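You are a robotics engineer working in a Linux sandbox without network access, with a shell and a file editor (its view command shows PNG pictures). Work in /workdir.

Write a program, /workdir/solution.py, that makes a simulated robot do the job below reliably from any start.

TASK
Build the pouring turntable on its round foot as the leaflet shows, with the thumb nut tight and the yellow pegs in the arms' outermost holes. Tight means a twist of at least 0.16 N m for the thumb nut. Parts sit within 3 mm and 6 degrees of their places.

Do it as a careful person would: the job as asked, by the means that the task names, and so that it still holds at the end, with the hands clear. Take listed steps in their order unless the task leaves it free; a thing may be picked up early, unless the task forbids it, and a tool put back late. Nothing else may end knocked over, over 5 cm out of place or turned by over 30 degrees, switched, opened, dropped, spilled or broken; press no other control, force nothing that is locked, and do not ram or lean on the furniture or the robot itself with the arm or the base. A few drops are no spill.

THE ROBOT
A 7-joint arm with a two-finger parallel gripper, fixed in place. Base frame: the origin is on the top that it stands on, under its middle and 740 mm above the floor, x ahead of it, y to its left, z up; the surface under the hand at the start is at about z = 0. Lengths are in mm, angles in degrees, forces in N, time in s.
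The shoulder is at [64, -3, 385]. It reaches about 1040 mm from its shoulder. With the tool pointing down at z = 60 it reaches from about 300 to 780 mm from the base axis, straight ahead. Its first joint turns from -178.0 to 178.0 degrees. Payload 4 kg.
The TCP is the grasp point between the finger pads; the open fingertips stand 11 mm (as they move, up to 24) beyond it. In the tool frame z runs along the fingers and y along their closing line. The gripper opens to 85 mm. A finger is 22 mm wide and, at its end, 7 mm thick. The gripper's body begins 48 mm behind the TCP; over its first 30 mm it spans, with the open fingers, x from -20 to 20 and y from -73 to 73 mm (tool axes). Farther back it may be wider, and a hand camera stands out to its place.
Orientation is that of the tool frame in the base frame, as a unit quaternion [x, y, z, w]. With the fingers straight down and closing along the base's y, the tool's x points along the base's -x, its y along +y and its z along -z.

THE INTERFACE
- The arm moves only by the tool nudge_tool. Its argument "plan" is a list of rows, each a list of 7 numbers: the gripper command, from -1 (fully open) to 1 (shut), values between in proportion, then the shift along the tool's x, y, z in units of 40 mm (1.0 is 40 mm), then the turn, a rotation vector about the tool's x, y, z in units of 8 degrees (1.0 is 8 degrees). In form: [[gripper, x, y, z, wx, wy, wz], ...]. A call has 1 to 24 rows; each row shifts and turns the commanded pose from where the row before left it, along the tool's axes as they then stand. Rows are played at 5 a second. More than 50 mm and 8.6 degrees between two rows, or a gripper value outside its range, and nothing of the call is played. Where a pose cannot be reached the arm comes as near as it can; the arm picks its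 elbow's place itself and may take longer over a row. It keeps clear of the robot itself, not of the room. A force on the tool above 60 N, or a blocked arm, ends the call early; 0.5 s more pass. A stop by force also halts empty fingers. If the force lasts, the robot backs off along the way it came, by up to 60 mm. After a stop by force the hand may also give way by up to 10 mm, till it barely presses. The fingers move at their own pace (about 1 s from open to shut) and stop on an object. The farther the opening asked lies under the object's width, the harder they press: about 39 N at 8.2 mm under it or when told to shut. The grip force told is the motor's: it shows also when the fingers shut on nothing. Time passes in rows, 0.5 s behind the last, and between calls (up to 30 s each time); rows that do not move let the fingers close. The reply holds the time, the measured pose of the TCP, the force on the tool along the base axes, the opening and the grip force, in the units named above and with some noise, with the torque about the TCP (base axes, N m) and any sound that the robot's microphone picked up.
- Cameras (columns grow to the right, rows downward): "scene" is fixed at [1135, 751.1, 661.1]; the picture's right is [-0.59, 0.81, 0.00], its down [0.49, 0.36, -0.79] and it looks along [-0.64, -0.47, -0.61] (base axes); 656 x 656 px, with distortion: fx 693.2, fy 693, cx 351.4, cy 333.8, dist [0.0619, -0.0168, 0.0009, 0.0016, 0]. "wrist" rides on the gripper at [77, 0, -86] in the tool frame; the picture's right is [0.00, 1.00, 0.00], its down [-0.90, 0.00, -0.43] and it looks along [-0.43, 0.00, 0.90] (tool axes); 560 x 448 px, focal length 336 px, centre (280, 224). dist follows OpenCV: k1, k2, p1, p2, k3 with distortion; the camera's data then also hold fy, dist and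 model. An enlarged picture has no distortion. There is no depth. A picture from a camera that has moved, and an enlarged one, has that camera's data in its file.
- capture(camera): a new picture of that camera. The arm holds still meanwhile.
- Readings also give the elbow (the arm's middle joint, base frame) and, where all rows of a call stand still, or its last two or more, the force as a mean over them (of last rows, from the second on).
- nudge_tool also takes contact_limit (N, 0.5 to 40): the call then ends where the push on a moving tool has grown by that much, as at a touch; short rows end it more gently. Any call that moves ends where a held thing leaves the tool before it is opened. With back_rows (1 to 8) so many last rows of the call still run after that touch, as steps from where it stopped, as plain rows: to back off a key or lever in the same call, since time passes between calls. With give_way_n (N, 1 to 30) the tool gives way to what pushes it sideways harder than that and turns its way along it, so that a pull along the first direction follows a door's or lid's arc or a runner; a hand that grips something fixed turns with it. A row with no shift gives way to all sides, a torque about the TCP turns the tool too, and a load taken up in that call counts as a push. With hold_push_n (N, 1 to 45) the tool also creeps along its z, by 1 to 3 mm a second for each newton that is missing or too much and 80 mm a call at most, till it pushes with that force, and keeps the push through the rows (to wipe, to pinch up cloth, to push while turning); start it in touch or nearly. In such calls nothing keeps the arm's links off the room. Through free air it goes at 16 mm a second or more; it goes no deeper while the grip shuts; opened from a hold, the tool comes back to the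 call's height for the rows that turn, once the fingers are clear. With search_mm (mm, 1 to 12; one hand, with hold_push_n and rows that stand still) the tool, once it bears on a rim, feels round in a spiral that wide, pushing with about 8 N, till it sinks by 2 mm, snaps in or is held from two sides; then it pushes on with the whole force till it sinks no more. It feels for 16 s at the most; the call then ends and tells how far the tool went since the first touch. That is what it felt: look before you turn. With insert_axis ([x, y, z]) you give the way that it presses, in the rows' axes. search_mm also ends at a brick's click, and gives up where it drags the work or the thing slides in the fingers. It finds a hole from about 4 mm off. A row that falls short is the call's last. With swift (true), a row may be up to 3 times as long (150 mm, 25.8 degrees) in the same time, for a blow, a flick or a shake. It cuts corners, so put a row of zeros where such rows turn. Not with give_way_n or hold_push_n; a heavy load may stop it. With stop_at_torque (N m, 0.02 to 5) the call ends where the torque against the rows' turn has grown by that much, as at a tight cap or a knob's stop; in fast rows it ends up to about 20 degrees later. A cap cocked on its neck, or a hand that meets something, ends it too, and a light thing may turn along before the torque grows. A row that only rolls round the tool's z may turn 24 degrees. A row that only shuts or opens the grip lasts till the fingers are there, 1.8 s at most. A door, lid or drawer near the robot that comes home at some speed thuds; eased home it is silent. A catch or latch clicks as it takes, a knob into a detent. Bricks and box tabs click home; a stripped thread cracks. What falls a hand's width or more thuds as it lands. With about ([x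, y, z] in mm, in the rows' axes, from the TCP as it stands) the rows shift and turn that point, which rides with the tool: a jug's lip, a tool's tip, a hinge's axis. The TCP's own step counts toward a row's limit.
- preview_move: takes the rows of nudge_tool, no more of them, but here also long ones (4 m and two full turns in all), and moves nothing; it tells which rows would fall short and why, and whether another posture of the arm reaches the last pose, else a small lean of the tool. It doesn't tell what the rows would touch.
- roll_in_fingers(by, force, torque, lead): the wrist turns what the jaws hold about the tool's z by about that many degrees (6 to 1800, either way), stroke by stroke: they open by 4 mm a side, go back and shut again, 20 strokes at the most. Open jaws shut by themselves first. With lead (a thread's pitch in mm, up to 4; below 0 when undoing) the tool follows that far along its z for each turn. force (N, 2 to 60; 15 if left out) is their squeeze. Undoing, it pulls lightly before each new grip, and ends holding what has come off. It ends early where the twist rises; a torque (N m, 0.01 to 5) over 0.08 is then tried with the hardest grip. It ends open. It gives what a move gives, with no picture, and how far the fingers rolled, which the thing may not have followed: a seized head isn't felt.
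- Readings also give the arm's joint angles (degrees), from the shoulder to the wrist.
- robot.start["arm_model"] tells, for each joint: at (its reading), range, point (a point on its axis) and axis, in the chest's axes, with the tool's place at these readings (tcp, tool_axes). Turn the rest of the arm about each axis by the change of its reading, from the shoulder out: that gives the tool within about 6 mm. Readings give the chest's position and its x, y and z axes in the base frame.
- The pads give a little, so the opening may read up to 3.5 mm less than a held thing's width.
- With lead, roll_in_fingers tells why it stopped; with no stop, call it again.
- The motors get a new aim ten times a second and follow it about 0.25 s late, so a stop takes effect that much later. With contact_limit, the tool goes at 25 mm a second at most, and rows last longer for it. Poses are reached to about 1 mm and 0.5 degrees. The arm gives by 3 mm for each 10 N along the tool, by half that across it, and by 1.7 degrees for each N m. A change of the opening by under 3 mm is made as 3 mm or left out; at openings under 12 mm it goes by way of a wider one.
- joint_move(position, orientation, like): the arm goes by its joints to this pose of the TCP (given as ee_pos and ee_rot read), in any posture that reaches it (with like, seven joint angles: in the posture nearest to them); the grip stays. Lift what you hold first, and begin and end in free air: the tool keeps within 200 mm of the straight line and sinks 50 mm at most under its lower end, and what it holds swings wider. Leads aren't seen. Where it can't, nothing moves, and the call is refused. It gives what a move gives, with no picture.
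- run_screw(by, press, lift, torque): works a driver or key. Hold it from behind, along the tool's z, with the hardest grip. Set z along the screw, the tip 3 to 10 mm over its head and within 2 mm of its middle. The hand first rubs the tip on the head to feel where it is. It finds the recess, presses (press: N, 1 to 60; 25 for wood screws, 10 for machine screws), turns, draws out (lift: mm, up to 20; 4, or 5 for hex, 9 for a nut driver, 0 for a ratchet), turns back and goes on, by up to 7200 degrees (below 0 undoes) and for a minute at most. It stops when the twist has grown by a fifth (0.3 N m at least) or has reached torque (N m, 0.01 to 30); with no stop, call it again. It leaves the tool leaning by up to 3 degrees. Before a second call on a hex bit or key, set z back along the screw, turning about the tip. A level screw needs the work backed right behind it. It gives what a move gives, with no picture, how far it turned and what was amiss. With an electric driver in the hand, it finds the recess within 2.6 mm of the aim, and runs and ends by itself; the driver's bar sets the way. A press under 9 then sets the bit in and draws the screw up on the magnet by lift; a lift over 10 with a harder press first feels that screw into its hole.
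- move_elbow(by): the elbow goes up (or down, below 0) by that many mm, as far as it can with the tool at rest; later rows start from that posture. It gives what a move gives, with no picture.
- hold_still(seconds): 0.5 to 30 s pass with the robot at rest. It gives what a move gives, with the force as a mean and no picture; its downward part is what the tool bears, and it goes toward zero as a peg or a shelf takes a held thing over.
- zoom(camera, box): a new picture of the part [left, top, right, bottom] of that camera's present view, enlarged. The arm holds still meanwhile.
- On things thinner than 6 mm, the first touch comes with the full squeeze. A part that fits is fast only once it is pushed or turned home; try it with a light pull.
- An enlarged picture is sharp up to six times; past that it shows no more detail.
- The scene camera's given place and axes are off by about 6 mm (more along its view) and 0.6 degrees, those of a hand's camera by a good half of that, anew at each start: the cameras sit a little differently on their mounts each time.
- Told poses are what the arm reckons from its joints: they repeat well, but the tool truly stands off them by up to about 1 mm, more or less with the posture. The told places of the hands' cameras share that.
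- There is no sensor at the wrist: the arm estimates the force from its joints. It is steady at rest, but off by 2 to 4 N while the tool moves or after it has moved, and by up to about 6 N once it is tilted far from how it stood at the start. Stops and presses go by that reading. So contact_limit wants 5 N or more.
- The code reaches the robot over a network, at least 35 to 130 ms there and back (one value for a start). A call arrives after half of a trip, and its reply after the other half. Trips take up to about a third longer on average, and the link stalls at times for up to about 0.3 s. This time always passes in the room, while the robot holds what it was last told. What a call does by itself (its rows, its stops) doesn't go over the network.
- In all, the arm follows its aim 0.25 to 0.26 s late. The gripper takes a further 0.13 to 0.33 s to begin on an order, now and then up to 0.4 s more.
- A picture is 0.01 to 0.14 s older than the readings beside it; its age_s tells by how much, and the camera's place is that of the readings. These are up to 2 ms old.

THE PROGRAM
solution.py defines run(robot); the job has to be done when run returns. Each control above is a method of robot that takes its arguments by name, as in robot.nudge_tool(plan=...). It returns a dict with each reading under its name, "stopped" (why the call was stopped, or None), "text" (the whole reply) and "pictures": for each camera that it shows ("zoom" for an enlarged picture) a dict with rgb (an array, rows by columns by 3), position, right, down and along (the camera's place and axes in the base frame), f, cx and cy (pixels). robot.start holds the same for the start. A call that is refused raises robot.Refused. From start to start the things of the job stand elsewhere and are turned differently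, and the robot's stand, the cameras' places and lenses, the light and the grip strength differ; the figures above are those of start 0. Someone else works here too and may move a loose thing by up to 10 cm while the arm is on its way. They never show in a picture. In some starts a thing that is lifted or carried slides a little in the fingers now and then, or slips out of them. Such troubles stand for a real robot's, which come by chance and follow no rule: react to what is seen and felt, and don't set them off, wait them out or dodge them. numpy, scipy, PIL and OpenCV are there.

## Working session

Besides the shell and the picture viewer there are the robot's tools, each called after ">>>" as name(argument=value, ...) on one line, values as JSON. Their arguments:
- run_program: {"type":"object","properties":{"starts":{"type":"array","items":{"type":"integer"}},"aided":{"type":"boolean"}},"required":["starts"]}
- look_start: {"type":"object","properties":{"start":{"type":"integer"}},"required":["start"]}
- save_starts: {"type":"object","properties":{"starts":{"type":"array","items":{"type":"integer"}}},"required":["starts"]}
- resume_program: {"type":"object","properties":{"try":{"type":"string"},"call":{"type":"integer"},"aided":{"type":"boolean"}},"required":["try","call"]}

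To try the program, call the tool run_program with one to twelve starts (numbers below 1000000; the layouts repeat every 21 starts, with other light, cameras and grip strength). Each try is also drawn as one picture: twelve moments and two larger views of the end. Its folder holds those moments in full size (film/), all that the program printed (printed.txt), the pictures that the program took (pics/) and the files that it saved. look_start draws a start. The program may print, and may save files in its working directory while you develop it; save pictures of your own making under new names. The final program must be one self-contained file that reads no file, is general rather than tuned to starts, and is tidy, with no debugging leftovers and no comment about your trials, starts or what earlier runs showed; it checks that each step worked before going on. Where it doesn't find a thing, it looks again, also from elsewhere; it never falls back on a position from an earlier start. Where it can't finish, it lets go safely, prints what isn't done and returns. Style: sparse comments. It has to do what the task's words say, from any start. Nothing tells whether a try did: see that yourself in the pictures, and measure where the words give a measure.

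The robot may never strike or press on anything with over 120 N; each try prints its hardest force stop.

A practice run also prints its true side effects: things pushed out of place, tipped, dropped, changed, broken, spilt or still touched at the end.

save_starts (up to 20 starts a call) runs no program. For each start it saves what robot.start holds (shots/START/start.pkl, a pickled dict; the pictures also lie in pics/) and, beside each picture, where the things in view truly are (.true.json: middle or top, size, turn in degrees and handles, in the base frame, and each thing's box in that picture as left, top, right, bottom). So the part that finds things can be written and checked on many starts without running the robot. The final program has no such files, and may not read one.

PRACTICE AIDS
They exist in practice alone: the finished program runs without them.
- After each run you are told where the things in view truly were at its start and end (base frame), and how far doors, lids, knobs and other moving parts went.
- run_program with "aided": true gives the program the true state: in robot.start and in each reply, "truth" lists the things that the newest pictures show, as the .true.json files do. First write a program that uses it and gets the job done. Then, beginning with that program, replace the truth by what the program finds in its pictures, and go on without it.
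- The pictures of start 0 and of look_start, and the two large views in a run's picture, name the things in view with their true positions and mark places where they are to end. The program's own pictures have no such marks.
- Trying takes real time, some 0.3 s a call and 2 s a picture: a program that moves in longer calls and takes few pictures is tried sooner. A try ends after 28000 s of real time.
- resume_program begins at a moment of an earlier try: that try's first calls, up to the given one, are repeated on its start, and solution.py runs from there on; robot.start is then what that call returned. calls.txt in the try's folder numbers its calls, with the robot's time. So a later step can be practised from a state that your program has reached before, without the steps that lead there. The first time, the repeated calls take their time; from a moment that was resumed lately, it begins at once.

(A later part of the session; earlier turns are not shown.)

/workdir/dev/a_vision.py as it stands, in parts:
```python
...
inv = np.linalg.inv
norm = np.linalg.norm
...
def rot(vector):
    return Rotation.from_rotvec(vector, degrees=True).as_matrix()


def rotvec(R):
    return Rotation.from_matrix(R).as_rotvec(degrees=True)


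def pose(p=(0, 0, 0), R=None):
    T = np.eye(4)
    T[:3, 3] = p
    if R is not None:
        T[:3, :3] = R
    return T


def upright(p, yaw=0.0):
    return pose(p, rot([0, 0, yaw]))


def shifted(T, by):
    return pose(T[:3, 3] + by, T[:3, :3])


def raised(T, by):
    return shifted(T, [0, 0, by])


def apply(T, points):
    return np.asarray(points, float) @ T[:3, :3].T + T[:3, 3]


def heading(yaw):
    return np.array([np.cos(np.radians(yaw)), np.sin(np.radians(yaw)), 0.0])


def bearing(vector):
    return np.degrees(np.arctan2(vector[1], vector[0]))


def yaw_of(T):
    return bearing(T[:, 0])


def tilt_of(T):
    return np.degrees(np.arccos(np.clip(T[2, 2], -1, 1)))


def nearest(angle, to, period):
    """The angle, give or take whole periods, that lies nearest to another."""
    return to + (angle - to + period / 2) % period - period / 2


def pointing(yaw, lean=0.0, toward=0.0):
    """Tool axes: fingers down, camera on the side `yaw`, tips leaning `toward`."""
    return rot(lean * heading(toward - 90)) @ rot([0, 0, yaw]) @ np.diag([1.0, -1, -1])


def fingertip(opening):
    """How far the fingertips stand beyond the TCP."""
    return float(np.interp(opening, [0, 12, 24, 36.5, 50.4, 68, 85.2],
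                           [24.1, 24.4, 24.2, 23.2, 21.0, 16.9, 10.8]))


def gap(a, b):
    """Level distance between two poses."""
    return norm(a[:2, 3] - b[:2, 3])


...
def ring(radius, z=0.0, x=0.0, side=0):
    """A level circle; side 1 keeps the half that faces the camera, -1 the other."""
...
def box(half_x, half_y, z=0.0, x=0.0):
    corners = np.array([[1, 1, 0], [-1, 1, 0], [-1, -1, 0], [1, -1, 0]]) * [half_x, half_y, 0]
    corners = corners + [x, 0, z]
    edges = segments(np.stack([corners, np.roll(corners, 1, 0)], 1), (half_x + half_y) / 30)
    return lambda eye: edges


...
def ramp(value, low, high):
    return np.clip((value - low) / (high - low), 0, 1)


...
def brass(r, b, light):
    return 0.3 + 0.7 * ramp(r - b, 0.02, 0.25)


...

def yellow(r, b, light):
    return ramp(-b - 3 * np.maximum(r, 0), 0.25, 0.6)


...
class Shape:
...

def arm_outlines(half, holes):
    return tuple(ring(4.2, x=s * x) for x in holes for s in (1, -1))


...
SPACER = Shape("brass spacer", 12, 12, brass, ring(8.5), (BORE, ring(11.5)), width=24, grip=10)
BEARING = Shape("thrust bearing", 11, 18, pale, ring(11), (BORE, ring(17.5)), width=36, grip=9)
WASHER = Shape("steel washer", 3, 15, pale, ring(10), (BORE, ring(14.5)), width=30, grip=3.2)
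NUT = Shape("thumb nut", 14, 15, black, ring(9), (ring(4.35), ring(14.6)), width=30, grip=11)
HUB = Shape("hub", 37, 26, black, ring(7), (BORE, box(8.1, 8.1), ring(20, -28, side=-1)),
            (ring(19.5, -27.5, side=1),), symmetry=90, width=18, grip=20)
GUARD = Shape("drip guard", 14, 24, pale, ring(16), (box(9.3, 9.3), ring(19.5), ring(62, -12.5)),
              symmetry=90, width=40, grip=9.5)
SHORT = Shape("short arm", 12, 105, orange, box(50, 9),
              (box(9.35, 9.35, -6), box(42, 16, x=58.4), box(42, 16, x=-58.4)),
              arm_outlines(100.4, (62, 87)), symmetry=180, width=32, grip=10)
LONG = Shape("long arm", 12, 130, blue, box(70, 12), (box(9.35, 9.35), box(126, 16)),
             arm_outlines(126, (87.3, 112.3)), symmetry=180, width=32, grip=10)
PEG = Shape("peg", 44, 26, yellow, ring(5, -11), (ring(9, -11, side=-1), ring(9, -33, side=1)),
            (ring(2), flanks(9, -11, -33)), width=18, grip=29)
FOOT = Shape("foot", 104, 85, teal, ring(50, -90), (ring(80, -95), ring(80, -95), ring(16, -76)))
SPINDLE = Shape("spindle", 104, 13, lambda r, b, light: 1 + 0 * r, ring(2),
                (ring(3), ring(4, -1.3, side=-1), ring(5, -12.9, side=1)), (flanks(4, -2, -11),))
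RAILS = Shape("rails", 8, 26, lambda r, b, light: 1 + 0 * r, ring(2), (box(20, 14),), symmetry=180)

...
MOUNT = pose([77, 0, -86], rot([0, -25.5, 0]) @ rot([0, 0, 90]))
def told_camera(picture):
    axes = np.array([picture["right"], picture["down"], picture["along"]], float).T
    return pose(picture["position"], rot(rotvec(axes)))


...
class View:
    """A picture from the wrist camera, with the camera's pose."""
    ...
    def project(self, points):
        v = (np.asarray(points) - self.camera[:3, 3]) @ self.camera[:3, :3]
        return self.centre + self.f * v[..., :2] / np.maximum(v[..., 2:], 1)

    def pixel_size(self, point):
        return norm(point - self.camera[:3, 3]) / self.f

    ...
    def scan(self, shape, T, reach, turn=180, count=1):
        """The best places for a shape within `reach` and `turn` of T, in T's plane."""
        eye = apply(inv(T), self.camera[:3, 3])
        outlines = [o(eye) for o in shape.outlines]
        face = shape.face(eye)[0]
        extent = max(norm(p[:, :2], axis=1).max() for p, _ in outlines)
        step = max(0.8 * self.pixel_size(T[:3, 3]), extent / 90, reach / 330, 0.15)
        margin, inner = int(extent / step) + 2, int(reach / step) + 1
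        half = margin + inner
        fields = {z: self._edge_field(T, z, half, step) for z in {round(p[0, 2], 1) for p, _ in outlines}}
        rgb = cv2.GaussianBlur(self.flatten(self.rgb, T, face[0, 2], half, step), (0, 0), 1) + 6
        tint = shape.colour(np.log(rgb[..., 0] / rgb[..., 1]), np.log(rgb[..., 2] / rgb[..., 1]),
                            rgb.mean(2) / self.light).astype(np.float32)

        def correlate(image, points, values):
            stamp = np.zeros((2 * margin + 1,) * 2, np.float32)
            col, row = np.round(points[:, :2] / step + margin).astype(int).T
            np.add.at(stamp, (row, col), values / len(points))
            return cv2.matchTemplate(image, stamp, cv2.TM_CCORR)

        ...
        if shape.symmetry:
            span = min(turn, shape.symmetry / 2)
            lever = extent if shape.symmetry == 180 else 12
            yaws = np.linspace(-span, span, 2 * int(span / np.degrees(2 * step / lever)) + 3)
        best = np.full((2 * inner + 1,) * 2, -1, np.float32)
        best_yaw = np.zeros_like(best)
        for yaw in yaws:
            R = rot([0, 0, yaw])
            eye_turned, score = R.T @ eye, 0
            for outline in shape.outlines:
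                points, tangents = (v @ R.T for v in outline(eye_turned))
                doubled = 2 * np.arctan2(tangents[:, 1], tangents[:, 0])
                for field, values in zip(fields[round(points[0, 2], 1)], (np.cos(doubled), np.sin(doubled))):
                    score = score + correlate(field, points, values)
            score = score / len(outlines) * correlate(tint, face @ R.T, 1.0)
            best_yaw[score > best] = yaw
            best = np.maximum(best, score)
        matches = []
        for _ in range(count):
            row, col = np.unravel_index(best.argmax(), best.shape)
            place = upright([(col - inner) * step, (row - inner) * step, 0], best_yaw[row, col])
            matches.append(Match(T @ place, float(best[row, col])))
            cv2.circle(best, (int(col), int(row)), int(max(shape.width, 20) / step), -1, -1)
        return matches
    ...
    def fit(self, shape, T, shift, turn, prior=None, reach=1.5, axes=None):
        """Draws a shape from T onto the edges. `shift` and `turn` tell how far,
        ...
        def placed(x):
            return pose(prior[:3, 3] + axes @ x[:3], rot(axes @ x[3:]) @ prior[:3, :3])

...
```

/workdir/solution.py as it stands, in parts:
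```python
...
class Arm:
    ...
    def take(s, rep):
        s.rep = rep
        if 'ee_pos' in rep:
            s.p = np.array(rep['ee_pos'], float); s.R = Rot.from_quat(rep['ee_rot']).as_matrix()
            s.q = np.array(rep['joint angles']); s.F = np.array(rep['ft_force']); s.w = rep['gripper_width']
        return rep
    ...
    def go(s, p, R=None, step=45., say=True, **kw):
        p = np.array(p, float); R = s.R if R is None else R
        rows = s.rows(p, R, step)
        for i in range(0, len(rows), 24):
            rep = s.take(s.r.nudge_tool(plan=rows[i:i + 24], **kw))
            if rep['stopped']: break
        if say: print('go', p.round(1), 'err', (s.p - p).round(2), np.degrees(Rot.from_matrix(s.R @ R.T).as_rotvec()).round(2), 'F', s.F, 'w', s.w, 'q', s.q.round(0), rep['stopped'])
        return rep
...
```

```bash
cd /workdir; python3 - <<'EOF'
s=open('dev/a_vision.py').read()
s=s.replace('''            eye_turned, score = R.T @ eye, 0
            for outline in shape.outlines:
                points, tangents = (v @ R.T for v in outline(eye_turned))
                doubled = 2 * np.arctan2(tangents[:, 1], tangents[:, 0])
                for field, values in zip(fields[round(points[0, 2], 1)], (np.cos(doubled), np.sin(doubled))):
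                    score = score + correlate(field, points, values)
            score = score / len(outlines) * correlate(tint, face @ R.T, 1.0)
''','''            score = 1.0
            for outline in shape.outlines:
                points, tangents = (v @ R.T for v in outline(R.T @ eye))
                doubled = 2 * np.arctan2(tangents[:, 1], tangents[:, 0])
                cos, sin = fields[round(points[0, 2], 1)]
                agreement = correlate(cos, points, np.cos(doubled)) + correlate(sin, points, np.sin(doubled))
                score = score * np.maximum(agreement, 0.05)
            score = score ** (1 / len(outlines)) * correlate(tint, face @ R.T, 1.0)
''')
s=s.replace("step = max(0.8 * self.pixel_size(T[:3, 3]), extent / 90, reach / 330, 0.15)","step = max(0.8 * self.pixel_size(T[:3, 3]), extent / 90, extent * reach / 15000, reach / 330, 0.15)")
s=s.replace("return 0.3 + 0.7 * ramp(r - b, 0.02, 0.25)","return ramp(light, 0.3, 0.55) * (0.75 + 0.25 * ramp(r - b, 0.05, 0.3))")
s=s.replace('''def arm_outlines(half, holes):
    return tuple(ring(4.2, x=s * x) for x in holes for s in (1, -1))
''','''def peg_holes(*distances):
    return tuple(ring(4.2, x=side * x) for x in distances for side in (1, -1))
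''').replace("arm_outlines(100.4, (62, 87))","peg_holes(62, 87)").replace("arm_outlines(126, (87.3, 112.3))","peg_holes(87.3, 112.3)")
s=s.replace("lambda r, b, light: 1 + 0 * r","any_colour").replace("def yellow(r, b, light):","def any_colour(r, b, light):\n    return np.ones_like(r)\n\n\ndef yellow(r, b, light):")
s=s.replace('RAILS = Shape(','''SHANK = Shape("hub's top", 37, 16, black, ring(7), (box(8.1, 8.1), box(9, 9, -1.2)), symmetry=90)
HOLE = Shape("peg hole", 12, 9, any_colour, ring(2), (ring(4.2),))
RAILS = Shape(''')
open('dev/a_vision.py','w').write(s)
EOF
cat > dev/b_hand.py <<'EOF'


# ---------------------------------------------------------------- the hand

class Trouble(Exception):
    """A step that could not be done."""


class Hand:
    """Moves the tool to poses in the base frame and takes its pictures."""

    def __init__(self, robot):
        self.robot = robot
        self.command = -1.0
        self.mount_error = np.eye(4)
        self.offsets = []
        self.read(robot.start)
        self.aim = self.pose
        self.lens = robot.start["pictures"]["wrist"]
        model = robot.start["arm_model"]
        shoulder, elbow, wrist = (np.array(model["point"][i]) for i in (1, 3, 5))
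        chest = np.array(robot.start["chest position"])
        self.shoulder = np.r_[model["point"][0][:2], shoulder[2]] + chest
        self.span = norm(elbow - shoulder) + norm(wrist - elbow) - 16
        self.length = norm(model["tcp"] - wrist)

    def read(self, reply):
        self.reply = reply
        self.pose = pose(reply["ee_pos"], Rotation.from_quat(reply["ee_rot"]).as_matrix())
        self.opening = reply["gripper_width"]
        self.force = np.array(reply["ft_force"])
        return reply["stopped"]

    def outward(self, point):
        return bearing(point[:3] - self.shoulder)

    def reaches(self, T):
        return norm(apply(T, [0, 0, -self.length]) - self.shoulder) < self.span

    def within_reach(self, tip, yaw, beyond=0.0):
        """The pose, leaning no more than it must, whose point `beyond` the TCP is at `tip`."""
        for lean in np.arange(0, 50, 0.5):
            T = pose(tip, pointing(yaw, lean, self.outward(tip))) @ pose([0, 0, -beyond])
            if self.reaches(T):
                break
        return T

    def path(self, goal, step):
        """Poses from the aim to the goal; the wrist turns the way that keeps it from its stop."""
        start = self.aim
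        yaws = [nearest(yaw_of(T), 60, 360) for T in (start, goal)]
        leans = [rot([0, 0, -yaw]) @ T[:3, :3] for yaw, T in zip(yaws, (start, goal))]
        swing, way = rotvec(leans[1] @ leans[0].T), goal[:3, 3] - start[:3, 3]
        count = int(max(norm(way) / step, (abs(yaws[1] - yaws[0]) + norm(swing)) / 8)) + 1
        return [pose(start[:3, 3] + t * way,
                     rot([0, 0, yaws[0] + t * (yaws[1] - yaws[0])]) @ rot(t * swing) @ leans[0])
                for t in np.linspace(0, 1, count + 1)[1:]]

    def play(self, poses, **options):
        """Runs through the poses; tells why it stopped, if it did."""
        for first in range(0, len(poses), 24):
            chain = [self.aim] + poses[first:first + 24]
            steps = [inv(a) @ b for a, b in zip(chain, chain[1:])]
            plan = [[self.command, *map(float, s[:3, 3] / 40), *map(float, rotvec(s[:3, :3]) / 8)]
                    for s in steps]
            stopped = self.read(self.robot.nudge_tool(plan=plan, **options))
            if stopped or norm(self.pose[:3, 3] - chain[-1][:3, 3]) > 8 or "hold_push_n" in options:
                self.aim = self.pose
                return stopped
            self.aim = chain[-1]
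        return None

    def move(self, *goals, step=40.0, settle=0, **options):
        start, poses = self.aim, []
        for goal in goals:
            poses += self.path(goal, step)
            self.aim = goal
        self.aim = start
        return self.play(poses + poses[-1:] * settle, **options)

    def trim(self):
        """Takes up the difference between where the resting tool is and where it was sent."""
        error = self.pose[:3, 3] - self.aim[:3, 3]
        twist = rotvec(self.pose[:3, :3] @ self.aim[:3, :3].T)
        self.aim = pose(self.aim[:3, 3] + 0.7 * error, rot(0.5 * twist) @ self.aim[:3, :3])

    def set_opening(self, opening):
        self.command = float(np.clip(1 - opening / 42.5, -1, 1))

    def grip(self, opening):
        self.set_opening(opening)
        self.play([self.aim])

    def look(self, point=None, radius=0.0):
        """A picture, enlarged to `radius` round a point if one is given."""
        if point is None:
            picture = self.robot.capture(camera="wrist")["pictures"]["wrist"]
        else:
            size = np.array(self.lens["rgb"].shape[1::-1])
            v = apply(inv(self.pose @ MOUNT @ self.mount_error), point)
            depth = max(v[2], 20)
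            middle = [self.lens["cx"], self.lens["cy"]] + self.lens["f"] * v[:2] / depth
            half = size / 2 * np.clip(self.lens["f"] * radius / depth / (size[1] / 2), 1 / 6, 0.9)
            middle = np.clip(middle, half, size - half)
            corners = [int(round(c)) for c in np.r_[middle - half, middle + half]]
            picture = self.robot.zoom(camera="wrist", box=corners)["pictures"]["zoom"]
        told = told_camera(picture)
        self.offsets.append(self.pose[:3, 3] - (told @ inv(MOUNT))[:3, 3])
        told = shifted(told, np.median(self.offsets, axis=0))
        view = View(picture, told @ self.mount_error, self.opening)
        view.told, view.tool = told, told @ inv(MOUNT)
        return view
EOF
cat > dev/c_job.py <<'EOF'


# ---------------------------------------------------------------- the job

BOARD = 9.0                 # top of the parts boards
SEATS = {SPACER: 40.0, BEARING: 51.0, HUB: 88.0, GUARD: 74.5, SHORT: 86.5, LONG: 86.5, WASHER: 91.0}
STAND = (120.0, 216.0)      # corner of the robot's plate, which overhangs the table
CRUISE = 175.0
ARM_HOLD = 32.0             # the arms are held this far from their middles
FIXED = (0, 0, 0)


class Builder:
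    def __init__(self, robot):
        self.robot = robot
        self.hand = Hand(robot)
        self.views = []
        self.axis = None
        self.held = None
        self.placed = {}

    def travel(self, goal, settle=3):
        hand = self.hand
        if gap(hand.aim, goal) < 60:
            top = max(hand.aim[2, 3], goal[2, 3])
        else:
            top = max(hand.aim[2, 3], goal[2, 3], CRUISE)
        ways = [raised(T, top - T[2, 3]) for T in (hand.aim, goal)]
        ways = [T for T, end in zip(ways, (hand.aim, goal)) if T[2, 3] - end[2, 3] > 1]
        stopped = hand.move(*ways, goal, settle=settle)
        if settle and not stopped:
            hand.trim()
        return stopped

    def survey(self):
        self.views = []
        self.hand.set_opening(85)
        for x, y in ((560, 320), (230, 340)):
            self.travel(pose([x, y, 325], pointing(90)))
            self.views.append(self.hand.look())

    def candidates(self, shape, top):
        found = []
        for view in self.views:
            middle = view.tool[:3, 3] - 30 * view.tool[:3, 0]
            found += view.scan(shape, pose([middle[0], middle[1], top]), 360, count=5 if shape is PEG else 2)
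        return sorted(found, key=lambda m: -m.score)

    def see_spindle(self, reach=10):
        view = self.hand.look(self.axis[:3, 3] - [0, 0, 5], SPINDLE.radius + reach / 2)
        start = view.scan(SPINDLE, self.axis, reach)[0]
        return view, view.fit(SPINDLE, start.pose, (5, 5, 0), FIXED, reach=0.8)

    def calibrate(self):
        hand = self.hand
        self.axis = self.candidates(FOOT, FOOT.height)[0].pose
        sights = []
        for yaw, height in ((90, 140), (170, 35), (80, 35), (-10, 35)):
            self.travel(pose(self.axis[:3, 3] + [0, 0, height], pointing(yaw)))
            view, match = self.see_spindle(14)
            self.axis = match.pose
            sights.append((view.told, apply(inv(view.camera), match.pose[:3, 3])))

        def misses(x):
            out = []
            for told, seen in sights:
                v = apply(inv(told @ pose(x[:3], rot(x[3:6]))), x[6:])
                out += list((v - seen * v[2] / seen[2])[:2] / 0.12)
            return np.r_[out, x[:3] / 3, x[3:6] / 0.3, (x[8] - FOOT.height) / 0.4]

        result = least_squares(misses, np.r_[np.zeros(6), self.axis[:3, 3]])
        print("calibration", result.x.round(2), (result.fun[:8] * 0.12).round(2))
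        hand.mount_error = pose(result.x[:3], rot(result.x[3:6]))
        self.axis = pose(result.x[6:])
        for view in self.views:
            view.camera = view.told @ hand.mount_error

    def grasp_pose(self, shape, part, yaw=None):
        hand = self.hand
        tip = part[:3, 3] - [0, 0, shape.grip]
        if yaw is None:
            yaw = hand.outward(tip)
        if shape is HUB:
            yaw = nearest(yaw_of(part), yaw, 90)
        if shape in (SHORT, LONG):
            yaw = nearest(yaw_of(part), yaw + 70, 180)
            tip = tip - ARM_HOLD * heading(yaw)
        T = hand.within_reach(tip, yaw, fingertip(shape.width))
        dip = 11 * abs(T[2, 0]) + (shape.width / 2 + 9) * abs(T[2, 1])
        return raised(T, max(dip - 1, 0))

    def close_look(self, shape, guess):
        hand = self.hand
        T = self.grasp_pose(shape, guess)
        self.travel(raised(T, max(95 - T[2, 3], 45)))
        if shape in (SHORT, LONG):
            view = hand.look()
        else:
            view = hand.look(guess[:3, 3] - [0, 0, shape.height / 3], shape.radius + 10)
        start = view.scan(shape, guess, 14, turn=10 if shape in (SHORT, LONG) else 45)[0]
        match = view.fit(shape, start.pose, (5, 5, 5), (0, 0, 5 if shape.symmetry else 0))
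        return view, match

    def pull_in(self, shape, part):
        hand = self.hand
        across = nearest(yaw_of(part) + 90, hand.outward(part[:3, 3]), 180)
        out = heading(across)
        need = 0
        while tilt_of(self.grasp_pose(shape, shifted(part, -need * out)) @ np.diag([1, -1, -1, 1])) > 5 and need < 95:
            need += 5

        def hook(distance, height):
            corner = part[:3, 3] + out * distance + [0, 0, height]
            for lean in range(10, 50):
                T = pose(corner, pointing(across, lean, across)) @ pose([11, 0, -fingertip(60)])
                if hand.reaches(T):
                    break
            return T

        hand.set_opening(60)
        behind = hook(16 + 6 + 7, -9)
        self.travel(shifted(behind, -50 * behind[:3, 2] + [0, 0, 10]))
        hand.move(raised(behind, 14), behind, step=10, contact_limit=8)
        end = shifted(behind, -(need + 7) * out)
        hand.move(end, step=10)
        hand.move(shifted(hand.aim, 8 * out), shifted(hand.aim, 8 * out + [0, 0, 50]))
        return shifted(part, -need * out)

    def pick(self, shape, guess):
        hand = self.hand
        if tilt_of(self.grasp_pose(shape, guess) @ np.diag([1, -1, -1, 1])) > 10 and shape in (SHORT, LONG):
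            guess = self.pull_in(shape, guess)
        hand.set_opening(85 if shape in (SHORT, LONG) else shape.width + 30)
        view, match = self.close_look(shape, guess)
        part = match.pose
        level = min((0, BOARD, 12 if shape is PEG else 17), key=lambda z: abs(z + shape.height - part[2, 3]))
        part = view.fit(shape, raised(part, level + shape.height - part[2, 3]), (5, 5, 0.3), (0, 0, 5 if shape.symmetry else 0), reach=3).pose
        yaw = None
        if shape is WASHER:
            rails = view.scan(RAILS, raised(part, -3), 3)[0]
            yaw = nearest(yaw_of(rails.pose) + 90, 60, 180)
            print("rails", rails.score, yaw)
        T = self.grasp_pose(shape, part, yaw)
        hand.set_opening(shape.width + 10)
        hand.move(raised(T, min(shape.grip + 8, 35)), settle=2)
        hand.trim()
        stopped = hand.move(T, step=8, settle=1, contact_limit=8)
        hand.grip(0)
        print("picked", shape.name, stopped, hand.opening, (hand.pose[:3, 3] - T[:3, 3]).round(2), hand.force)
        held = inv(hand.pose) @ part
        up = held[:3, 2] * [1, 0, 1]
        held[:3, :3] = rot(np.degrees(np.cross(held[:3, 2], up / norm(up)))) @ held[:3, :3]
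        held[1, 3] = 0
        self.held = held
        lift = raised(hand.aim, 25)
        hand.move(lift, step=10)
        overlap = STAND[1] + 12 + (62 if shape is GUARD else shape.radius) - part[1, 3]
        if overlap > 0 and part[0, 3] < STAND[0] + 75:
            hand.move(shifted(lift, [0, overlap, 0]), step=20)

    def see_held(self, shape):
        hand = self.hand
        expected = hand.pose @ self.held
        view = hand.look(apply(expected, [0, 0, -shape.height / 2 if shape in (PEG, HUB) else 0]), min(shape.radius, 40) + 5)
        expected = view.tool @ self.held
        start = view.scan(shape, expected, 6, turn=4)[0]
        match = view.fit(shape, start.pose, (3, 1, 3), (1, 3, 3 if shape.symmetry else 0), prior=expected, axes=view.tool[:3, :3])
        held = inv(view.tool) @ match.pose
        print("held", shape.name, "expected", self.held[:3, 3].round(2), "moved", (held - self.held)[:3, 3].round(2), rotvec(held[:3, :3] @ self.held[:3, :3].T).round(2))
        self.held = held

    def tool_for(self, shape, seat, yaw):
        """The tool's pose, turned to about `yaw`, that puts the held part at `seat`."""
        turn = yaw - yaw_of(seat @ inv(self.held))
        if shape.symmetry:
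            turn = round(turn / shape.symmetry) * shape.symmetry
        return seat @ upright([0, 0, 0], turn) @ inv(self.held)

    def seat_of(self, shape, hole=None):
        """Looks where the held part has to go."""
        hand = self.hand
        if shape is PEG:
            view = hand.look(hole[:3, 3], 14)
            start = view.scan(HOLE, hole, 8)[0]
            return raised(view.fit(HOLE, start.pose, (5, 5, 0), FIXED, reach=0.8).pose, 33)
        view, match = self.see_spindle()
        self.axis = pose(match.pose[:3, 3])
        top = raised(self.axis, SEATS.get(shape, 105) - FOOT.height)
        if shape is HUB:
            return top @ upright([0, 0, 0], 45)
        if not shape.symmetry:
            return top
        guess = raised(self.axis, SEATS[HUB] - FOOT.height) @ upright([0, 0, 0], 45)
        view = hand.look(guess[:3, 3], 24)
        start = view.scan(SHANK, guess, 1)[0]
        shank = view.fit(SHANK, start.pose, (0.3, 0.3, 0.3), (0, 0, 5), prior=pose(guess[:3, 3], start.pose[:3, :3]), reach=0.7).pose
        print("shank", (shank - guess)[:3, 3].round(2), yaw_of(shank))
        yaw = yaw_of(shank)
        if shape is SHORT:
            yaw = nearest(yaw, 135, 90)
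        if shape is LONG:
            yaw = nearest(yaw, yaw_of(self.placed[SHORT]) + 90, 90)
        return upright([*shank[:2, 3], top[2, 3]], yaw)

    def put(self, shape, hole=None):
        hand = self.hand
        yaw = 135 if shape is SHORT else 45
        if shape is PEG:
            seat, entry = raised(hole, 33), 11
        else:
            seat = raised(self.axis, SEATS.get(shape, 105) - FOOT.height) @ upright([0, 0, 0], yaw)
            entry = self.axis[2, 3] - seat[2, 3] + shape.height
        T = raised(self.tool_for(shape, seat, yaw), entry + 12)
        aside = [0, 42, 0] if shape in (SHORT, LONG) else [-(80 if shape is GUARD else 22 if shape is PEG else shape.radius + 12), 0, 0]
        self.travel(shifted(T, T[:3, :3] @ aside * [1, 1, 0]))
        self.see_held(shape)
        seat = self.seat_of(shape, hole)
        T = self.tool_for(shape, seat, yaw)
        hand.move(raised(T, entry + 8), settle=3)
        hand.trim()
        hand.move(raised(T, entry + 2), step=3, settle=2)
        print("entry error", (hand.pose - T)[:2, 3].round(2), rotvec(hand.pose[:3, :3] @ T[:3, :3].T).round(2), hand.force)
        hand.trim()
        short = max(self.axis[2, 3] - 42 - T[2, 3], 0)
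        stopped = hand.move(raised(T, short - (0 if short else 1.5)), step=4, settle=1, contact_limit=8)
        print("down", shape.name, "left", (hand.pose - T)[:3, 3].round(2), "short", short, hand.force, stopped)
        if shape is NUT:
            for _ in range(3):
                reply = self.robot.roll_in_fingers(by=1800, force=15, torque=0.22, lead=1.25)
                hand.read(reply)
                print(reply["text"])
            hand.aim = hand.pose
        hand.grip(shape.width + 10)
        hand.move(raised(hand.aim, max(150 - hand.aim[2, 3], 30)), step=20, settle=2)
        self.held = None
        view = hand.look(seat[:3, 3], min(shape.radius, 60) + 10)
        start = view.scan(shape, seat, 4, turn=45)[0]
        match = view.fit(shape, start.pose, (0.3, 0.3, 5), (1, 1, 5 if shape.symmetry else 0), prior=seat)
        print("placed", shape.name, (match.pose - seat)[:3, 3].round(2), rotvec(match.pose[:3, :3] @ seat[:3, :3].T).round(2), match.score)
        self.placed[shape] = match.pose

    def build(self):
        self.survey()
        self.calibrate()
        for shape in (SPACER, BEARING, HUB, GUARD, SHORT, LONG, WASHER, NUT):
            top = shape.height + (17 if shape is WASHER else BOARD)
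            self.pick(shape, self.candidates(shape, top)[0].pose)
            self.put(shape)
        pegs = []
        for m in self.candidates(PEG, 56):
            if all(gap(m.pose, p) > 20 for p in pegs):
                pegs.append(m.pose)
        for peg, (arm, x) in zip(pegs, ((SHORT, 87), (SHORT, -87), (LONG, 112.3), (LONG, -112.3))):
            self.pick(PEG, peg)
            hole = self.placed[arm] @ pose([x, 0, 0])
            self.put(PEG, pose([*hole[:2, 3], SEATS[LONG]]))
        self.travel(raised(self.hand.aim, 80))


def run(robot):
    Builder(robot).build()
EOF
cat > dev/z_debug.py <<'EOF'


# ---- debug hooks
import pickle as _pk
from PIL import Image as _Im
np.set_printoptions(suppress=True, linewidth=220, precision=2)
_n = [0]
_fit, _scan, _look, _read = View.fit, View.scan, Hand.look, Hand.read
def _look2(self, *a, **k):
    v = _look(self, *a, **k); _n[0] += 1; v.n = _n[0]; v.k = 0
    _pk.dump(dict(picture=v.picture, camera=v.camera, tool=v.tool, told=v.told, opening=self.opening, truth=self.reply.get('truth')), open(f'v{v.n:03d}.pkl', 'wb'))
    print(f'  [v{v.n} t={self.reply["t"]} off={self.offsets[-1]} noise={v.noise:.3f} light={v.light:.0f}]')
    return v
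def _fit2(self, shape, T, *a, **k):
    m = _fit(self, shape, T, *a, **k)
    print(f'    fit v{self.n} {shape.name}: {m.pose[:3,3]} yaw {yaw_of(m.pose):.1f} tilt {tilt_of(m.pose):.1f} score {m.score:.2f} {np.array(m.shares)}')
    im = self.picture['rgb'].copy(); eye = apply(inv(m.pose), self.camera[:3, 3])
    for o in shape.outlines + shape.extras:
        for u in self.project(apply(m.pose, o(eye)[0])):
            if 0 <= u[0] < im.shape[1] - 1 and 0 <= u[1] < im.shape[0] - 1: cv2.circle(im, (int(round(u[0])), int(round(u[1]))), 1, (255, 0, 255), -1)
    cv2.putText(im, f'v{self.n} {shape.name} {m.score:.2f}', (5, 22), 0, .8, (0, 255, 0), 2)
    _Im.fromarray(im).save(f'o{self.n:03d}.jpg', quality=85)
    return m
def _scan2(self, shape, *a, **k):
    ms = _scan(self, shape, *a, **k)
    print(f'    scan v{self.n} {shape.name}:', ' '.join(f'{m.pose[:3,3].round(0)}@{yaw_of(m.pose):.0f}={m.score:.2f}' for m in ms))
    return ms
def _read2(self, reply):
    r = _read(self, reply)
    extra = [l for l in reply['text'].split('\n') if not l.startswith(('t:', 'ee_', 'ft_', 'torque', 'gripper_', 'joint', 'elbow', 'chest'))]
    if extra or r: print('  !! t', reply['t'], reply['ee_pos'], reply['ft_force'], 'w', reply['gripper_width'], [e[:150] for e in extra], '' if extra else r)
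    return r
View.fit, View.scan, Hand.look, Hand.read = _fit2, _scan2, _look2, _read2
EOF
cat > dev/mk.sh <<'EOF'
cd /workdir; cat dev/a_vision.py dev/b_hand.py dev/c_job.py > solution.py; [ "$1" = final ] || cat dev/z_debug.py >> solution.py; python3 -m py_compile solution.py; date
EOF
sh dev/mk.sh; python3 dev/t1.py | grep -v ' t ' | sed 's/ [0-9]*:0.00\/[0-9.x]*//g'
```

```text
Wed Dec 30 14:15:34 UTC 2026
brass spacer 0:0.97/0.59 3:0.97/0.46 5:0.97/0.61 6:0.91/0.65 10:0.71/0.73
thrust bearing 0:0.98/0.68 1:0.68/0.36 3:0.78/0.41 5:0.97/0.67 6:0.92/0.71 10:0.94/0.82
steel washer 0:0.97/0.61 5:0.98/0.64 6:0.98/0.65 10:0.98/0.66
thumb nut 6:0.97/0.39 10:0.51/0.46
turntable hub 0:0.87/0.24 1:0.73/0.28 3:0.23/0.22 5:0.82/0.34 6:0.82/0.48 10:0.80/0.43
drip guard 6:0.90/0.27 10:0.67/0.37
short turntable arm 2:0.80/0.40 3:0.24/0.15 4:0.51/0.23 7:0.76/0.38 9:0.52/0.30 11:0.45/0.35 13:0.74/0.40 14:0.66/0.34 16:0.73/0.36 17:0.68/0.37 18:0.75/0.38 19:0.71/0.35
long turntable arm 2:0.79/0.48 7:0.80/0.49 12:0.08/0.05 16:0.80/0.45 17:0.82/0.45 18:0.79/0.50 19:0.82/0.45
canvas peg 0:0.63/0.30x1 1:0.74/0.16x4 2:0.83/0.13x4 3:0.76/0.26x4 4:0.17/0.78x4 7:0.85/0.37x3 9:0.86/0.19x2 11:0.77/0.32x3 12:0.68/0.46x2 13:0.84/0.19x4 14:0.74/0.21x4 15:0.69/0.14x4 16:0.79/0.20x4 17:0.78/0.25x4 18:0.56/0.19x4 19:0.68/0.22x4
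turntable foot 0:0.61/0.14 1:0.57/0.18 2:0.46/0.11 3:0.66/0.14 4:0.14/0.18 5:0.37/0.13 6:0.42/0.14 7:0.81/0.15 8:0.34/0.13 9:0.86/0.19 10:0.46/0.18 12:0.29/0.18 13:0.88/0.22 14:0.72/0.14 15:0.68/0.17 16:0.61/0.16 17:0.71/0.16 18:0.96/0.13 19:0.72/0.15
```

>>> run_program(starts=[0])

```text
start 0: the program ran to its end; ended at 470 s after 205 calls; force stops 0; side effects: none; picture: runs/005_start0/film.png
truly, at the start (base frame, mm): turntable foot middle [437.0, 211.0, 52.0], turned 170.0 degrees; brass spacer middle [273.0, 385.0, 15.0], turned 171.0 degrees; thrust bearing middle [262.0, 316.0, 15.0], turned 171.0 degrees; turntable hub middle [248.0, 227.0, 27.0], turned -169.0 degrees; drip guard middle [121.0, 251.0, 16.0], turned -179.0 degrees; short turntable arm middle [774.0, 273.0, 15.0], turned -74.0 degrees; long turntable arm middle [851.0, 295.0, 15.0], turned -74.0 degrees; steel washer middle [188.0, 403.0, 19.0], turned 171.0 degrees; canvas peg middle [658.0, 334.0, 34.0], turned -164.0 degrees; canvas peg middle [674.0, 277.0, 34.0], turned -164.0 degrees; canvas peg middle [690.0, 219.0, 34.0], turned -164.0 degrees; canvas peg middle [707.0, 161.0, 34.0], turned -164.0 degrees; thumb nut middle [103.0, 401.0, 16.0], turned 171.0 degrees; parts board middle [174.0, 299.0, 9.0], turned 171.0 degrees
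truly, at the end (base frame, mm): turntable foot middle [437.0, 211.0, 52.0], turned 170.0 degrees; turntable hub middle [437.0, 211.0, 69.0], turned -135.0 degrees; drip guard middle [437.0, 211.0, 68.0], turned 135.0 degrees; short turntable arm middle [729.0, 260.0, 15.0], turned -74.0 degrees; long turntable arm middle [760.0, 268.0, 15.0], turned -74.0 degrees; steel washer middle [437.0, 211.0, 89.0], turned -135.0 degrees; canvas peg middle [658.0, 334.0, 34.0], turned -164.0 degrees; canvas peg middle [674.0, 276.0, 34.0], turned -164.0 degrees; canvas peg middle [690.0, 219.0, 34.0], turned -164.0 degrees; canvas peg middle [707.0, 161.0, 34.0], turned -164.0 degrees; thumb nut middle [437.0, 211.0, 99.0], turned 122.0 degrees; turntable leaflet middle [389.0, -65.0, 133.0], turned -175.0 degrees
  ]
placed peg [-0.21  0.06  6.84] [ 0.03  0.14 -0.  ] 0.09722222222222222
  !! t 451.2 [355.5, 190.3, 314.0] [-0.2, -1.8, -0.1] w 48.0 ['out of reach, approached as far as the arm can: row 3 (row 3: joint 5, 7 at its end (1 is at the shoulder); short by 37.0 mm and 2.0 degrees)'] 
  [v54 t=451.2 off=[1.02 0.28 0.15] noise=0.035 light=151]
    scan v54 peg: [646. 320.  56.]@0=0.00
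    fit v54 peg: [645.73 319.7   56.  ] yaw 0.0 tilt 0.0 score 0.00 [nan nan nan nan]
    fit v54 peg: [645.73 319.7   56.  ] yaw 0.0 tilt 0.0 score 0.00 [nan nan nan nan]
  !! t 452.4 [422.8, 217.6, 262.1] [0.5, -1.3, -0.9] w 28.1 ['out of reach, approached as far as the arm can: row 3 (row 3: joint 5, 7 at its end (1 is at the shoulder); short by 29.0 mm and 2.0 degrees)'] 
  !! t 455.4 [461.6, 233.5, 227.5] [-1.4, -1.9, 0.4] w 28.1 ['out of reach, approached as far as the arm can: row 8 (row 8: joint 5, 7 at its end (1 is at the shoulder); short by 8.0 mm and 1.0 degrees)'] 
  !! t 456.8 [461.5, 233.5, 227.4] [-1.7, -2.0, 0.2] w 0.0 ['mean force: [-1.55, -1.93, 0.28]'] 
picked peg None 0.0 [-184.23  -86.2   176.1 ] [-1.7 -2.   0.2]
  !! t 460.5 [386.8, 55.3, 312.6] [0.4, -0.7, 0.0] w 0.0 ['mean force: [0.37, -1.37, -0.13]'] 
  [v55 t=460.5 off=[0.98 0.49 0.02] noise=0.042 light=124]
    scan v55 peg: [521. 188. 142.]@6=0.00
    fit v55 peg: [526.72 194.5  141.64] yaw 5.9 tilt 0.1 score 0.00 [nan nan nan nan]
held peg expected [197.49   0.   171.11] moved [0. 0. 0.] [-0.  0.  0.]
  [v56 t=460.5 off=[0.89 0.38 0.11] noise=0.042 light=138]
    scan v56 peg hole: [537. 203.  86.]@0=0.05
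    fit v56 peg hole: [537.07 203.35  86.5 ] yaw 0.0 tilt 0.0 score 0.00 [nan]
  !! t 462.1 [397.0, 63.9, 309.1] [-0.2, -2.7, 0.7] w 0.0 ['mean force: [-0.09, -2.19, 0.57]'] 
  !! t 463.4 [397.7, 62.8, 303.9] [-0.3, -0.4, 0.0] w 0.0 ['mean force: [-0.05, -0.53, -0.08]'] 
entry error [ 0.29 -0.88] [ 0.1   0.05 -0.08] [-0.3 -0.4  0. ]
down peg left [ 0.09 -0.08 -1.79] short 0 [ 1.  -1.5  1.2] None
  !! t 466.5 [397.5, 63.6, 288.8] [1.0, -1.4, 1.4] w 28.1 ['mean force: [1.13, -1.47, 1.42]'] 
  !! t 467.9 [397.5, 64.0, 319.1] [0.2, -1.8, 0.5] w 28.1 ['mean force: [-0.08, -2.02, 0.76]'] 
  [v57 t=467.9 off=[1.03 0.09 0.07] noise=0.043 light=125]
    scan v57 peg: [533. 199. 120.]@0=0.00
    fit v57 peg: [537.07 203.35 119.5 ] yaw 0.0 tilt 0.0 score 0.00 [nan nan nan nan]
placed peg [0. 0. 0.] [0. 0. 0.] 0.0
  !! t 470.0 [397.3, 63.5, 399.2] [0.4, -1.2, -0.9] w 28.1 ['mean force: [0.38, -1.15, -0.34]']
```

```bash
cd /workdir; sed -i "s/'elbow', 'chest'))/'elbow', 'chest', 'mean force'))/" dev/z_debug.py; grep -v "mean force" runs/005_start0/printed.txt | cut -c1-210 | head -135
```

```text
  [v1 t=3.8 off=[1.09 0.34 0.12] noise=0.073 light=152]
  [v2 t=6.8 off=[0.74 0.37 0.24] noise=0.072 light=142]
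    scan v1 foot: [442. 215. 104.]@0=0.72 [419. 219. 104.]@0=0.16
    scan v2 foot: [436. 216. 104.]@0=0.59 [445. 233. 104.]@0=0.14
  [v3 t=10.2 off=[1.14 0.39 0.01] noise=0.046 light=89]
    scan v3 spindle: [439. 213. 104.]@0=0.97
    fit v3 spindle: [439.36 212.75 104.  ] yaw -0.0 tilt 0.0 score 0.98 [1.   1.   1.   0.91]
  [v4 t=14.3 off=[0.73 0.26 0.13] noise=0.045 light=134]
    scan v4 spindle: [437. 214. 104.]@-0=0.89
    fit v4 spindle: [436.49 214.1  104.  ] yaw -0.0 tilt 0.0 score 0.92 [0.72 1.   1.   0.97]
  [v5 t=18.0 off=[ 0.92  0.62 -0.06] noise=0.049 light=95]
    scan v5 spindle: [440. 212. 104.]@-0=0.94
    fit v5 spindle: [439.67 211.69 104.  ] yaw -0.0 tilt 0.0 score 0.95 [0.85 1.   1.   0.94]
  [v6 t=21.6 off=[0.8  0.26 0.07] noise=0.049 light=75]
    scan v6 spindle: [437. 209. 104.]@-0=0.94
    fit v6 spindle: [437.31 208.47 104.  ] yaw -0.0 tilt 0.0 score 1.00 [1. 1. 1. 1.]
calibration [ -2.83   0.53   1.43  -0.16   0.07   0.07 436.88 211.3  104.02] [ 0.01  0.01 -0.01 -0.03  0.02  0.   -0.03  0.01]
    scan v1 brass spacer: [274. 385.  21.]@0=0.79 [662. 333.  21.]@0=0.57
    scan v2 brass spacer: [273. 385.  21.]@0=0.97 [187. 404.  21.]@0=0.45
  [v7 t=25.7 off=[ 0.84  0.65 -0.02] noise=0.042 light=147]
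    scan v7 brass spacer: [273. 385.  21.]@0=0.92
    fit v7 brass spacer: [272.86 385.43  21.93] yaw -0.0 tilt 0.0 score 0.94 [1.   0.88]
    fit v7 brass spacer: [272.69 385.08  20.96] yaw 0.0 tilt 0.0 score 0.86 [1.   0.72]
picked brass spacer None 22.8 [0.21 0.22 0.14] [ 1.5 -0.3  1.9]
  [v8 t=34.3 off=[0.97 0.16 0.21] noise=0.054 light=106]
    scan v8 brass spacer: [420. 194. 128.]@-16=0.74
    fit v8 brass spacer: [420.57 194.69 129.01] yaw -16.2 tilt 0.8 score 0.94 [1.   0.87]
held brass spacer expected [-0.27  0.   14.34] moved [ 0.39 -0.05 -0.87] [-0.19  0.74  0.  ]
  [v9 t=34.3 off=[0.98 0.16 0.21] noise=0.052 light=68]
    scan v9 spindle: [437. 211. 104.]@0=0.88
    fit v9 spindle: [436.94 211.32 104.02] yaw 0.0 tilt 0.0 score 0.96 [0.95 1.   1.   0.88]
entry error [-0.16  0.39] [0.15 0.01 0.03] [ 1.5 -0.8  0.6]
down brass spacer left [-0.06 -0.11  8.52] short 8.533558252185216 [ 2.7 -0.3  1. ] None
  [v10 t=45.0 off=[0.86 0.15 0.26] noise=0.052 light=76]
    scan v10 brass spacer: [437. 211.  40.]@0=0.53
    fit v10 brass spacer: [436.96 211.3   39.88] yaw 0.0 tilt 0.1 score 0.65 [0.57 0.73]
placed brass spacer [ 0.01 -0.02 -0.13] [-0.05 -0.12  0.  ] 0.6498447204968945
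    scan v1 thrust bearing: [263. 316.  20.]@0=0.96 [584. -69.  20.]@0=0.34
    scan v2 thrust bearing: [263. 316.  20.]@0=0.97 [187. 403.  20.]@0=0.67
  [v11 t=48.4 off=[0.74 0.42 0.13] noise=0.042 light=160]
    scan v11 thrust bearing: [262. 316.  20.]@0=0.96
    fit v11 thrust bearing: [262.13 315.95  19.79] yaw 0.0 tilt 0.0 score 0.97 [1.   0.94]
    fit v11 thrust bearing: [262.14 315.97  19.86] yaw 0.0 tilt 0.0 score 0.97 [1.   0.94]
picked thrust bearing None 35.3 [-0.44  0.13  0.3 ] [ 1.7 -1.5  0.6]
  [v12 t=56.8 off=[ 0.98  0.51 -0.16] noise=0.053 light=122]
    scan v12 thrust bearing: [416. 190. 127.]@-12=0.75
    fit v12 thrust bearing: [415.86 190.1  127.55] yaw -11.9 tilt 0.5 score 0.94 [0.95 0.92]
held thrust bearing expected [ 0.12  0.   14.54] moved [ 0.18  0.01 -0.1 ] [-0.23  0.13 -0.  ]
  [v13 t=56.8 off=[ 0.98  0.52 -0.16] noise=0.052 light=71]
    scan v13 spindle: [437. 211. 104.]@0=0.78
    fit v13 spindle: [437.02 211.03 104.02] yaw -0.0 tilt 0.0 score 0.94 [0.82 1.   1.   0.94]
entry error [0.24 0.1 ] [ 0.06 -0.03 -0.08] [ 0.6 -0.9  0.4]
down thrust bearing left [ 0.24  0.5  -0.06] short 0 [-0.1 -2.8  5.6] None
  [v14 t=67.5 off=[0.74 0.38 0.25] noise=0.051 light=83]
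    scan v14 thrust bearing: [437. 211.  51.]@0=0.63
    fit v14 thrust bearing: [437.16 211.34  51.32] yaw -0.0 tilt 1.7 score 0.54 [0.57 0.5 ]
placed thrust bearing [0.14 0.31 0.3 ] [-1.34  0.97  0.  ] 0.5357142857142857
    scan v1 hub: [250. 228.  46.]@9=0.75 [491. -40.  46.]@9=0.40
    scan v2 hub: [249. 227.  46.]@9=0.80 [128. 261.  46.]@0=0.47
  [v15 t=71.3 off=[0.8  0.44 0.02] noise=0.050 light=150]
    scan v15 hub: [249. 227.  46.]@11=0.77
    fit v15 hub: [248.21 227.    45.68] yaw 11.0 tilt 0.0 score 0.80 [0.69 0.88 0.66 0.97]
    fit v15 hub: [248.26 227.01  45.77] yaw 11.0 tilt 0.0 score 0.81 [0.71 0.88 0.66 0.97]
picked hub None 18.0 [ 0.04 -0.01 -0.37] [ 0.6 -1.3  1.1]
  [v16 t=80.8 off=[ 1.13  0.15 -0.03] noise=0.058 light=128]
    scan v16 hub: [410. 184. 153.]@45=0.31
    fit v16 hub: [410.12 183.87 153.  ] yaw 45.1 tilt 1.1 score 0.66 [1.   1.   0.23 0.4 ]
held hub expected [-0.04  0.    3.93] moved [-0.02  0.01  0.3 ] [-0.95  0.56 -0.35]
  [v17 t=80.8 off=[1.15 0.15 0.06] noise=0.050 light=103]
    scan v17 spindle: [437. 211. 104.]@0=0.78
    fit v17 spindle: [436.83 211.13 104.02] yaw 0.0 tilt 0.0 score 0.91 [0.93 0.9  0.9  0.91]
entry error [0.25 0.04] [ 0.06 -0.06  0.01] [ 0.6 -1.5  0.1]
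down hub left [ 0.45 -0.16 -0.14] short 0 [-0.3 -1.8  6.2] None
  [v18 t=90.8 off=[1.02 0.43 0.27] noise=0.052 light=86]
    scan v18 hub: [437. 211.  88.]@45=0.30
    fit v18 hub: [437.29 211.21  88.32] yaw 44.8 tilt 1.1 score 0.60 [0.67 0.58 0.41 0.76]
placed hub [0.46 0.08 0.3 ] [ 1.02 -0.42 -0.2 ] 0.6047275641025641
    scan v1 drip guard: [537. -10.  23.]@11=0.24 [431. -24.  23.]@-34=0.24
    scan v2 drip guard: [122. 252.  23.]@0=0.85 [190. 399.  23.]@-22=0.28
  [v19 t=95.6 off=[0.73 0.09 0.12] noise=0.040 light=166]
    scan v19 drip guard: [121. 252.  23.]@0=0.34
    fit v19 drip guard: [120.84 252.32  23.9 ] yaw 1.1 tilt 0.0 score 0.81 [1.   0.62  nan]
    fit v19 drip guard: [120.77 252.09  23.38] yaw 1.1 tilt 0.0 score 0.79 [1.   0.59  nan]
picked drip guard None 40.1 [ 0.03  0.01 -0.13] [ 1.5 -2.5  0.9]
  [v20 t=106.2 off=[1.01 0.12 0.38] noise=0.054 light=159]
    scan v20 drip guard: [369. 171. 129.]@-49=0.19
    fit v20 drip guard: [367.51 170.6  128.48] yaw -45.0 tilt 0.7 score 0.75 [0.82 0.67  nan]
held drip guard expected [ 0.02  0.   13.02] moved [-0.23  0.07  0.44] [-0.71 -0.48 -0.06]
  [v21 t=106.2 off=[1.1  0.04 0.37] noise=0.050 light=82]
    scan v21 spindle: [437. 211. 104.]@0=0.94
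    fit v21 spindle: [436.98 211.22 104.02] yaw 0.0 tilt 0.0 score 0.89 [1.   0.55 1.   1.  ]
  [v22 t=106.2 off=[1.1  0.04 0.37] noise=0.049 light=86]
    scan v22 hub's top: [437. 211.  88.]@45=0.51
    fit v22 hub's top: [437.26 211.14  87.94] yaw 44.7 tilt 0.0 score 0.97 [0.95 1.  ]
shank [ 0.28 -0.09 -0.08] 44.72242349066647
entry error [0.47 0.28] [ 0.    0.13 -0.05] [-0.4 -0.2  1.1]
down drip guard left [-0.33 -0.12  0.52] short 0 [ 0.4 -2.6  5.1] None
  [v23 t=116.9 off=[1.16 0.05 0.16] noise=0.043 light=189]
    scan v23 drip guard: [436. 211.  75.]@45=0.22
    fit v23 drip guard: [437.21 211.36  75.84] yaw 44.9 tilt 1.3 score 0.59 [0.63 0.55  nan]
placed drip guard [-0.05  0.22  1.32] [-1.18 -0.45  0.23] 0.5923076923076923
    scan v1 short arm: [775. 273.  21.]@-74=0.79 [782. 242.  21.]@-74=0.44
    scan v2 short arm: [240. -18.  21.]@-85=0.06 [335. -23.  21.]@74=0.05
  !! t 120.7 [594.4, 224.3, 174.7] [0.6, -2.6, -0.3] w 85.2 ['out of reach, approached as far as the arm can: row 7 (row 7: joint 7 at its end (1 is at the shoulder); short by 30.0 mm and 7.0 degrees)'] 
  [v24 t=120.7 off=[1.06 0.55 0.34] noise=0.064 light=128]
    scan v24 short arm: [770. 262.  21.]@-72=0.09
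    fit v24 short arm: [770.05 262.54  21.64] yaw -73.6 tilt 0.0 score 0.37 [0.97 0.36  nan 0.    nan 0.14  nan]
    fit v24 short arm: [770.42 262.42  21.  ] yaw -73.6 tilt 0.0 score 0.37 [0.97 0.37  nan 0.    nan 0.14  nan]
  !! t 122.5 [595.9, 223.2, 174.0] [1.1, -0.6, 0.7] w 42.0 ['out of reach, approached as far as the arm can: row 1 (row 1: joint 7 at its end (1 is at the shoulder); short by 35.0 mm and 7.0 degrees)'] 
  !! t 123.2 [596.7, 222.3, 172.9] [0.7, -0.3, 1.0] w 42.0 ['out of reach, approached as far as the arm can: row 1 (row 1: joint 7 at its end (1 is at the shoulder); short by 7.0 mm and 2.0 degrees)'] 
picked short arm None 0.0 [-180.15   -8.55  136.23] [ 0.9 -0.1  1.1]
  !! t 126.0 [597.4, 220.5, 189.0] [0.2, -2.2, 0.4] w 0.0 ['out of reach, approached as far as the arm can: row 3 (row 3: joint 7 at its end (1 is at the shoulder); short by 9.0 mm and 0.0 degrees)'] 
  !! t 126.7 [596.7, 219.5, 203.9] [1.2, -1.7, 1.8] w 0.0 ['out of reach, approached as far as the arm can: row 1 (row 1: joint 7 at its end (1 is at the shoulder); short by 18.0 mm and 0.0 degrees)'] 
  [v25 t=126.7 off=[ 0.65  0.69 -0.11] noise=0.050 light=164]
    scan v25 short arm: [653. 307.  45.]@-75=0.00
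    fit v25 short arm: [651.79 310.71  45.6 ] yaw -74.8 tilt 3.7 score 0.16 [0.37 0.24  nan 0.    nan 0.03  nan]
held short arm expected [108.62   0.   160.02] moved [-3.6   0.5  -0.37] [-0.09 -1.99  0.15]
  [v26 t=126.7 off=[ 0.56  0.68 -0.2 ] noise=0.039 light=217]
    scan v26 spindle: [437. 211. 104.]@0=0.88
    fit v26 spindle: [437.04 211.22 104.02] yaw 0.0 tilt 0.0 score 0.89 [0.95 0.7  1.   0.91]
  [v27 t=126.7 off=[ 0.55  0.68 -0.2 ] noise=0.040 light=194]
    scan v27 hub's top: [437. 211.  88.]@45=0.59
    fit v27 hub's top: [436.9  211.23  88.05] yaw 44.7 tilt 0.0 score 0.73 [0.55 0.92]
shank [-0.13  0.01  0.03] 44.6655296143308
  !! t 128.2 [587.9, 210.8, 207.6] [1.2, -3.1, 0.1] w 0.0 ['out of reach, approached as far as the arm can: row 1 (row 1: joint 7 at its end (1 is at the shoulder); short by 22.0 mm and 4.0 degrees)'] 
entry error [98.23 72.49] [ -1.34  -1.12 -21.93] [ 1.1 -1.  -0.2]
  !! t 134.9 [533.2, 166.9, 224.6] [1.4, -2.3, 0.0] w 0.0 ['out of reach, approached as far as the arm can: row 3 (row 3: joint 6, 7 at its end (1 is at the shoulder); short by 3.0 mm and 1.0 degrees)'] 
down short arm left [ 90.03  67.19 -16.96] short 0 [ 1.4 -2.3  0. ] None
  [v28 t=137.8 off=[0.81 0.27 0.11] noise=0.044 light=193]
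    scan v28 short arm: [443. 211.  87.]@90=0.00
    fit v28 short arm: [437.01 211.22  73.67] yaw 91.0 tilt 1.0 score 0.16 [0.36 0.07 0.11 0.29 0.15  nan 0.  ]
placed short arm [  0.11  -0.01 -12.85] [ -0.85  -0.48 -43.69] 0.1630947174111008
    scan v1 long arm: [853. 293.  21.]@-74=0.80 [841. 324.  21.]@-74=0.34
    scan v2 long arm: [331. -18.  21.]@-27=0.04 [270. -27.  21.]@-11=0.04
  !! t 152.4 [783.0, 261.8, 94.6] [-1.0, -2.3, -0.8] w 85.2 ['out of reach, approached as far as the arm can: row 7 (row 7: joint 7 at its end (1 is at the shoulder); short by 2.0 mm and 6.0 degrees)'] 
```

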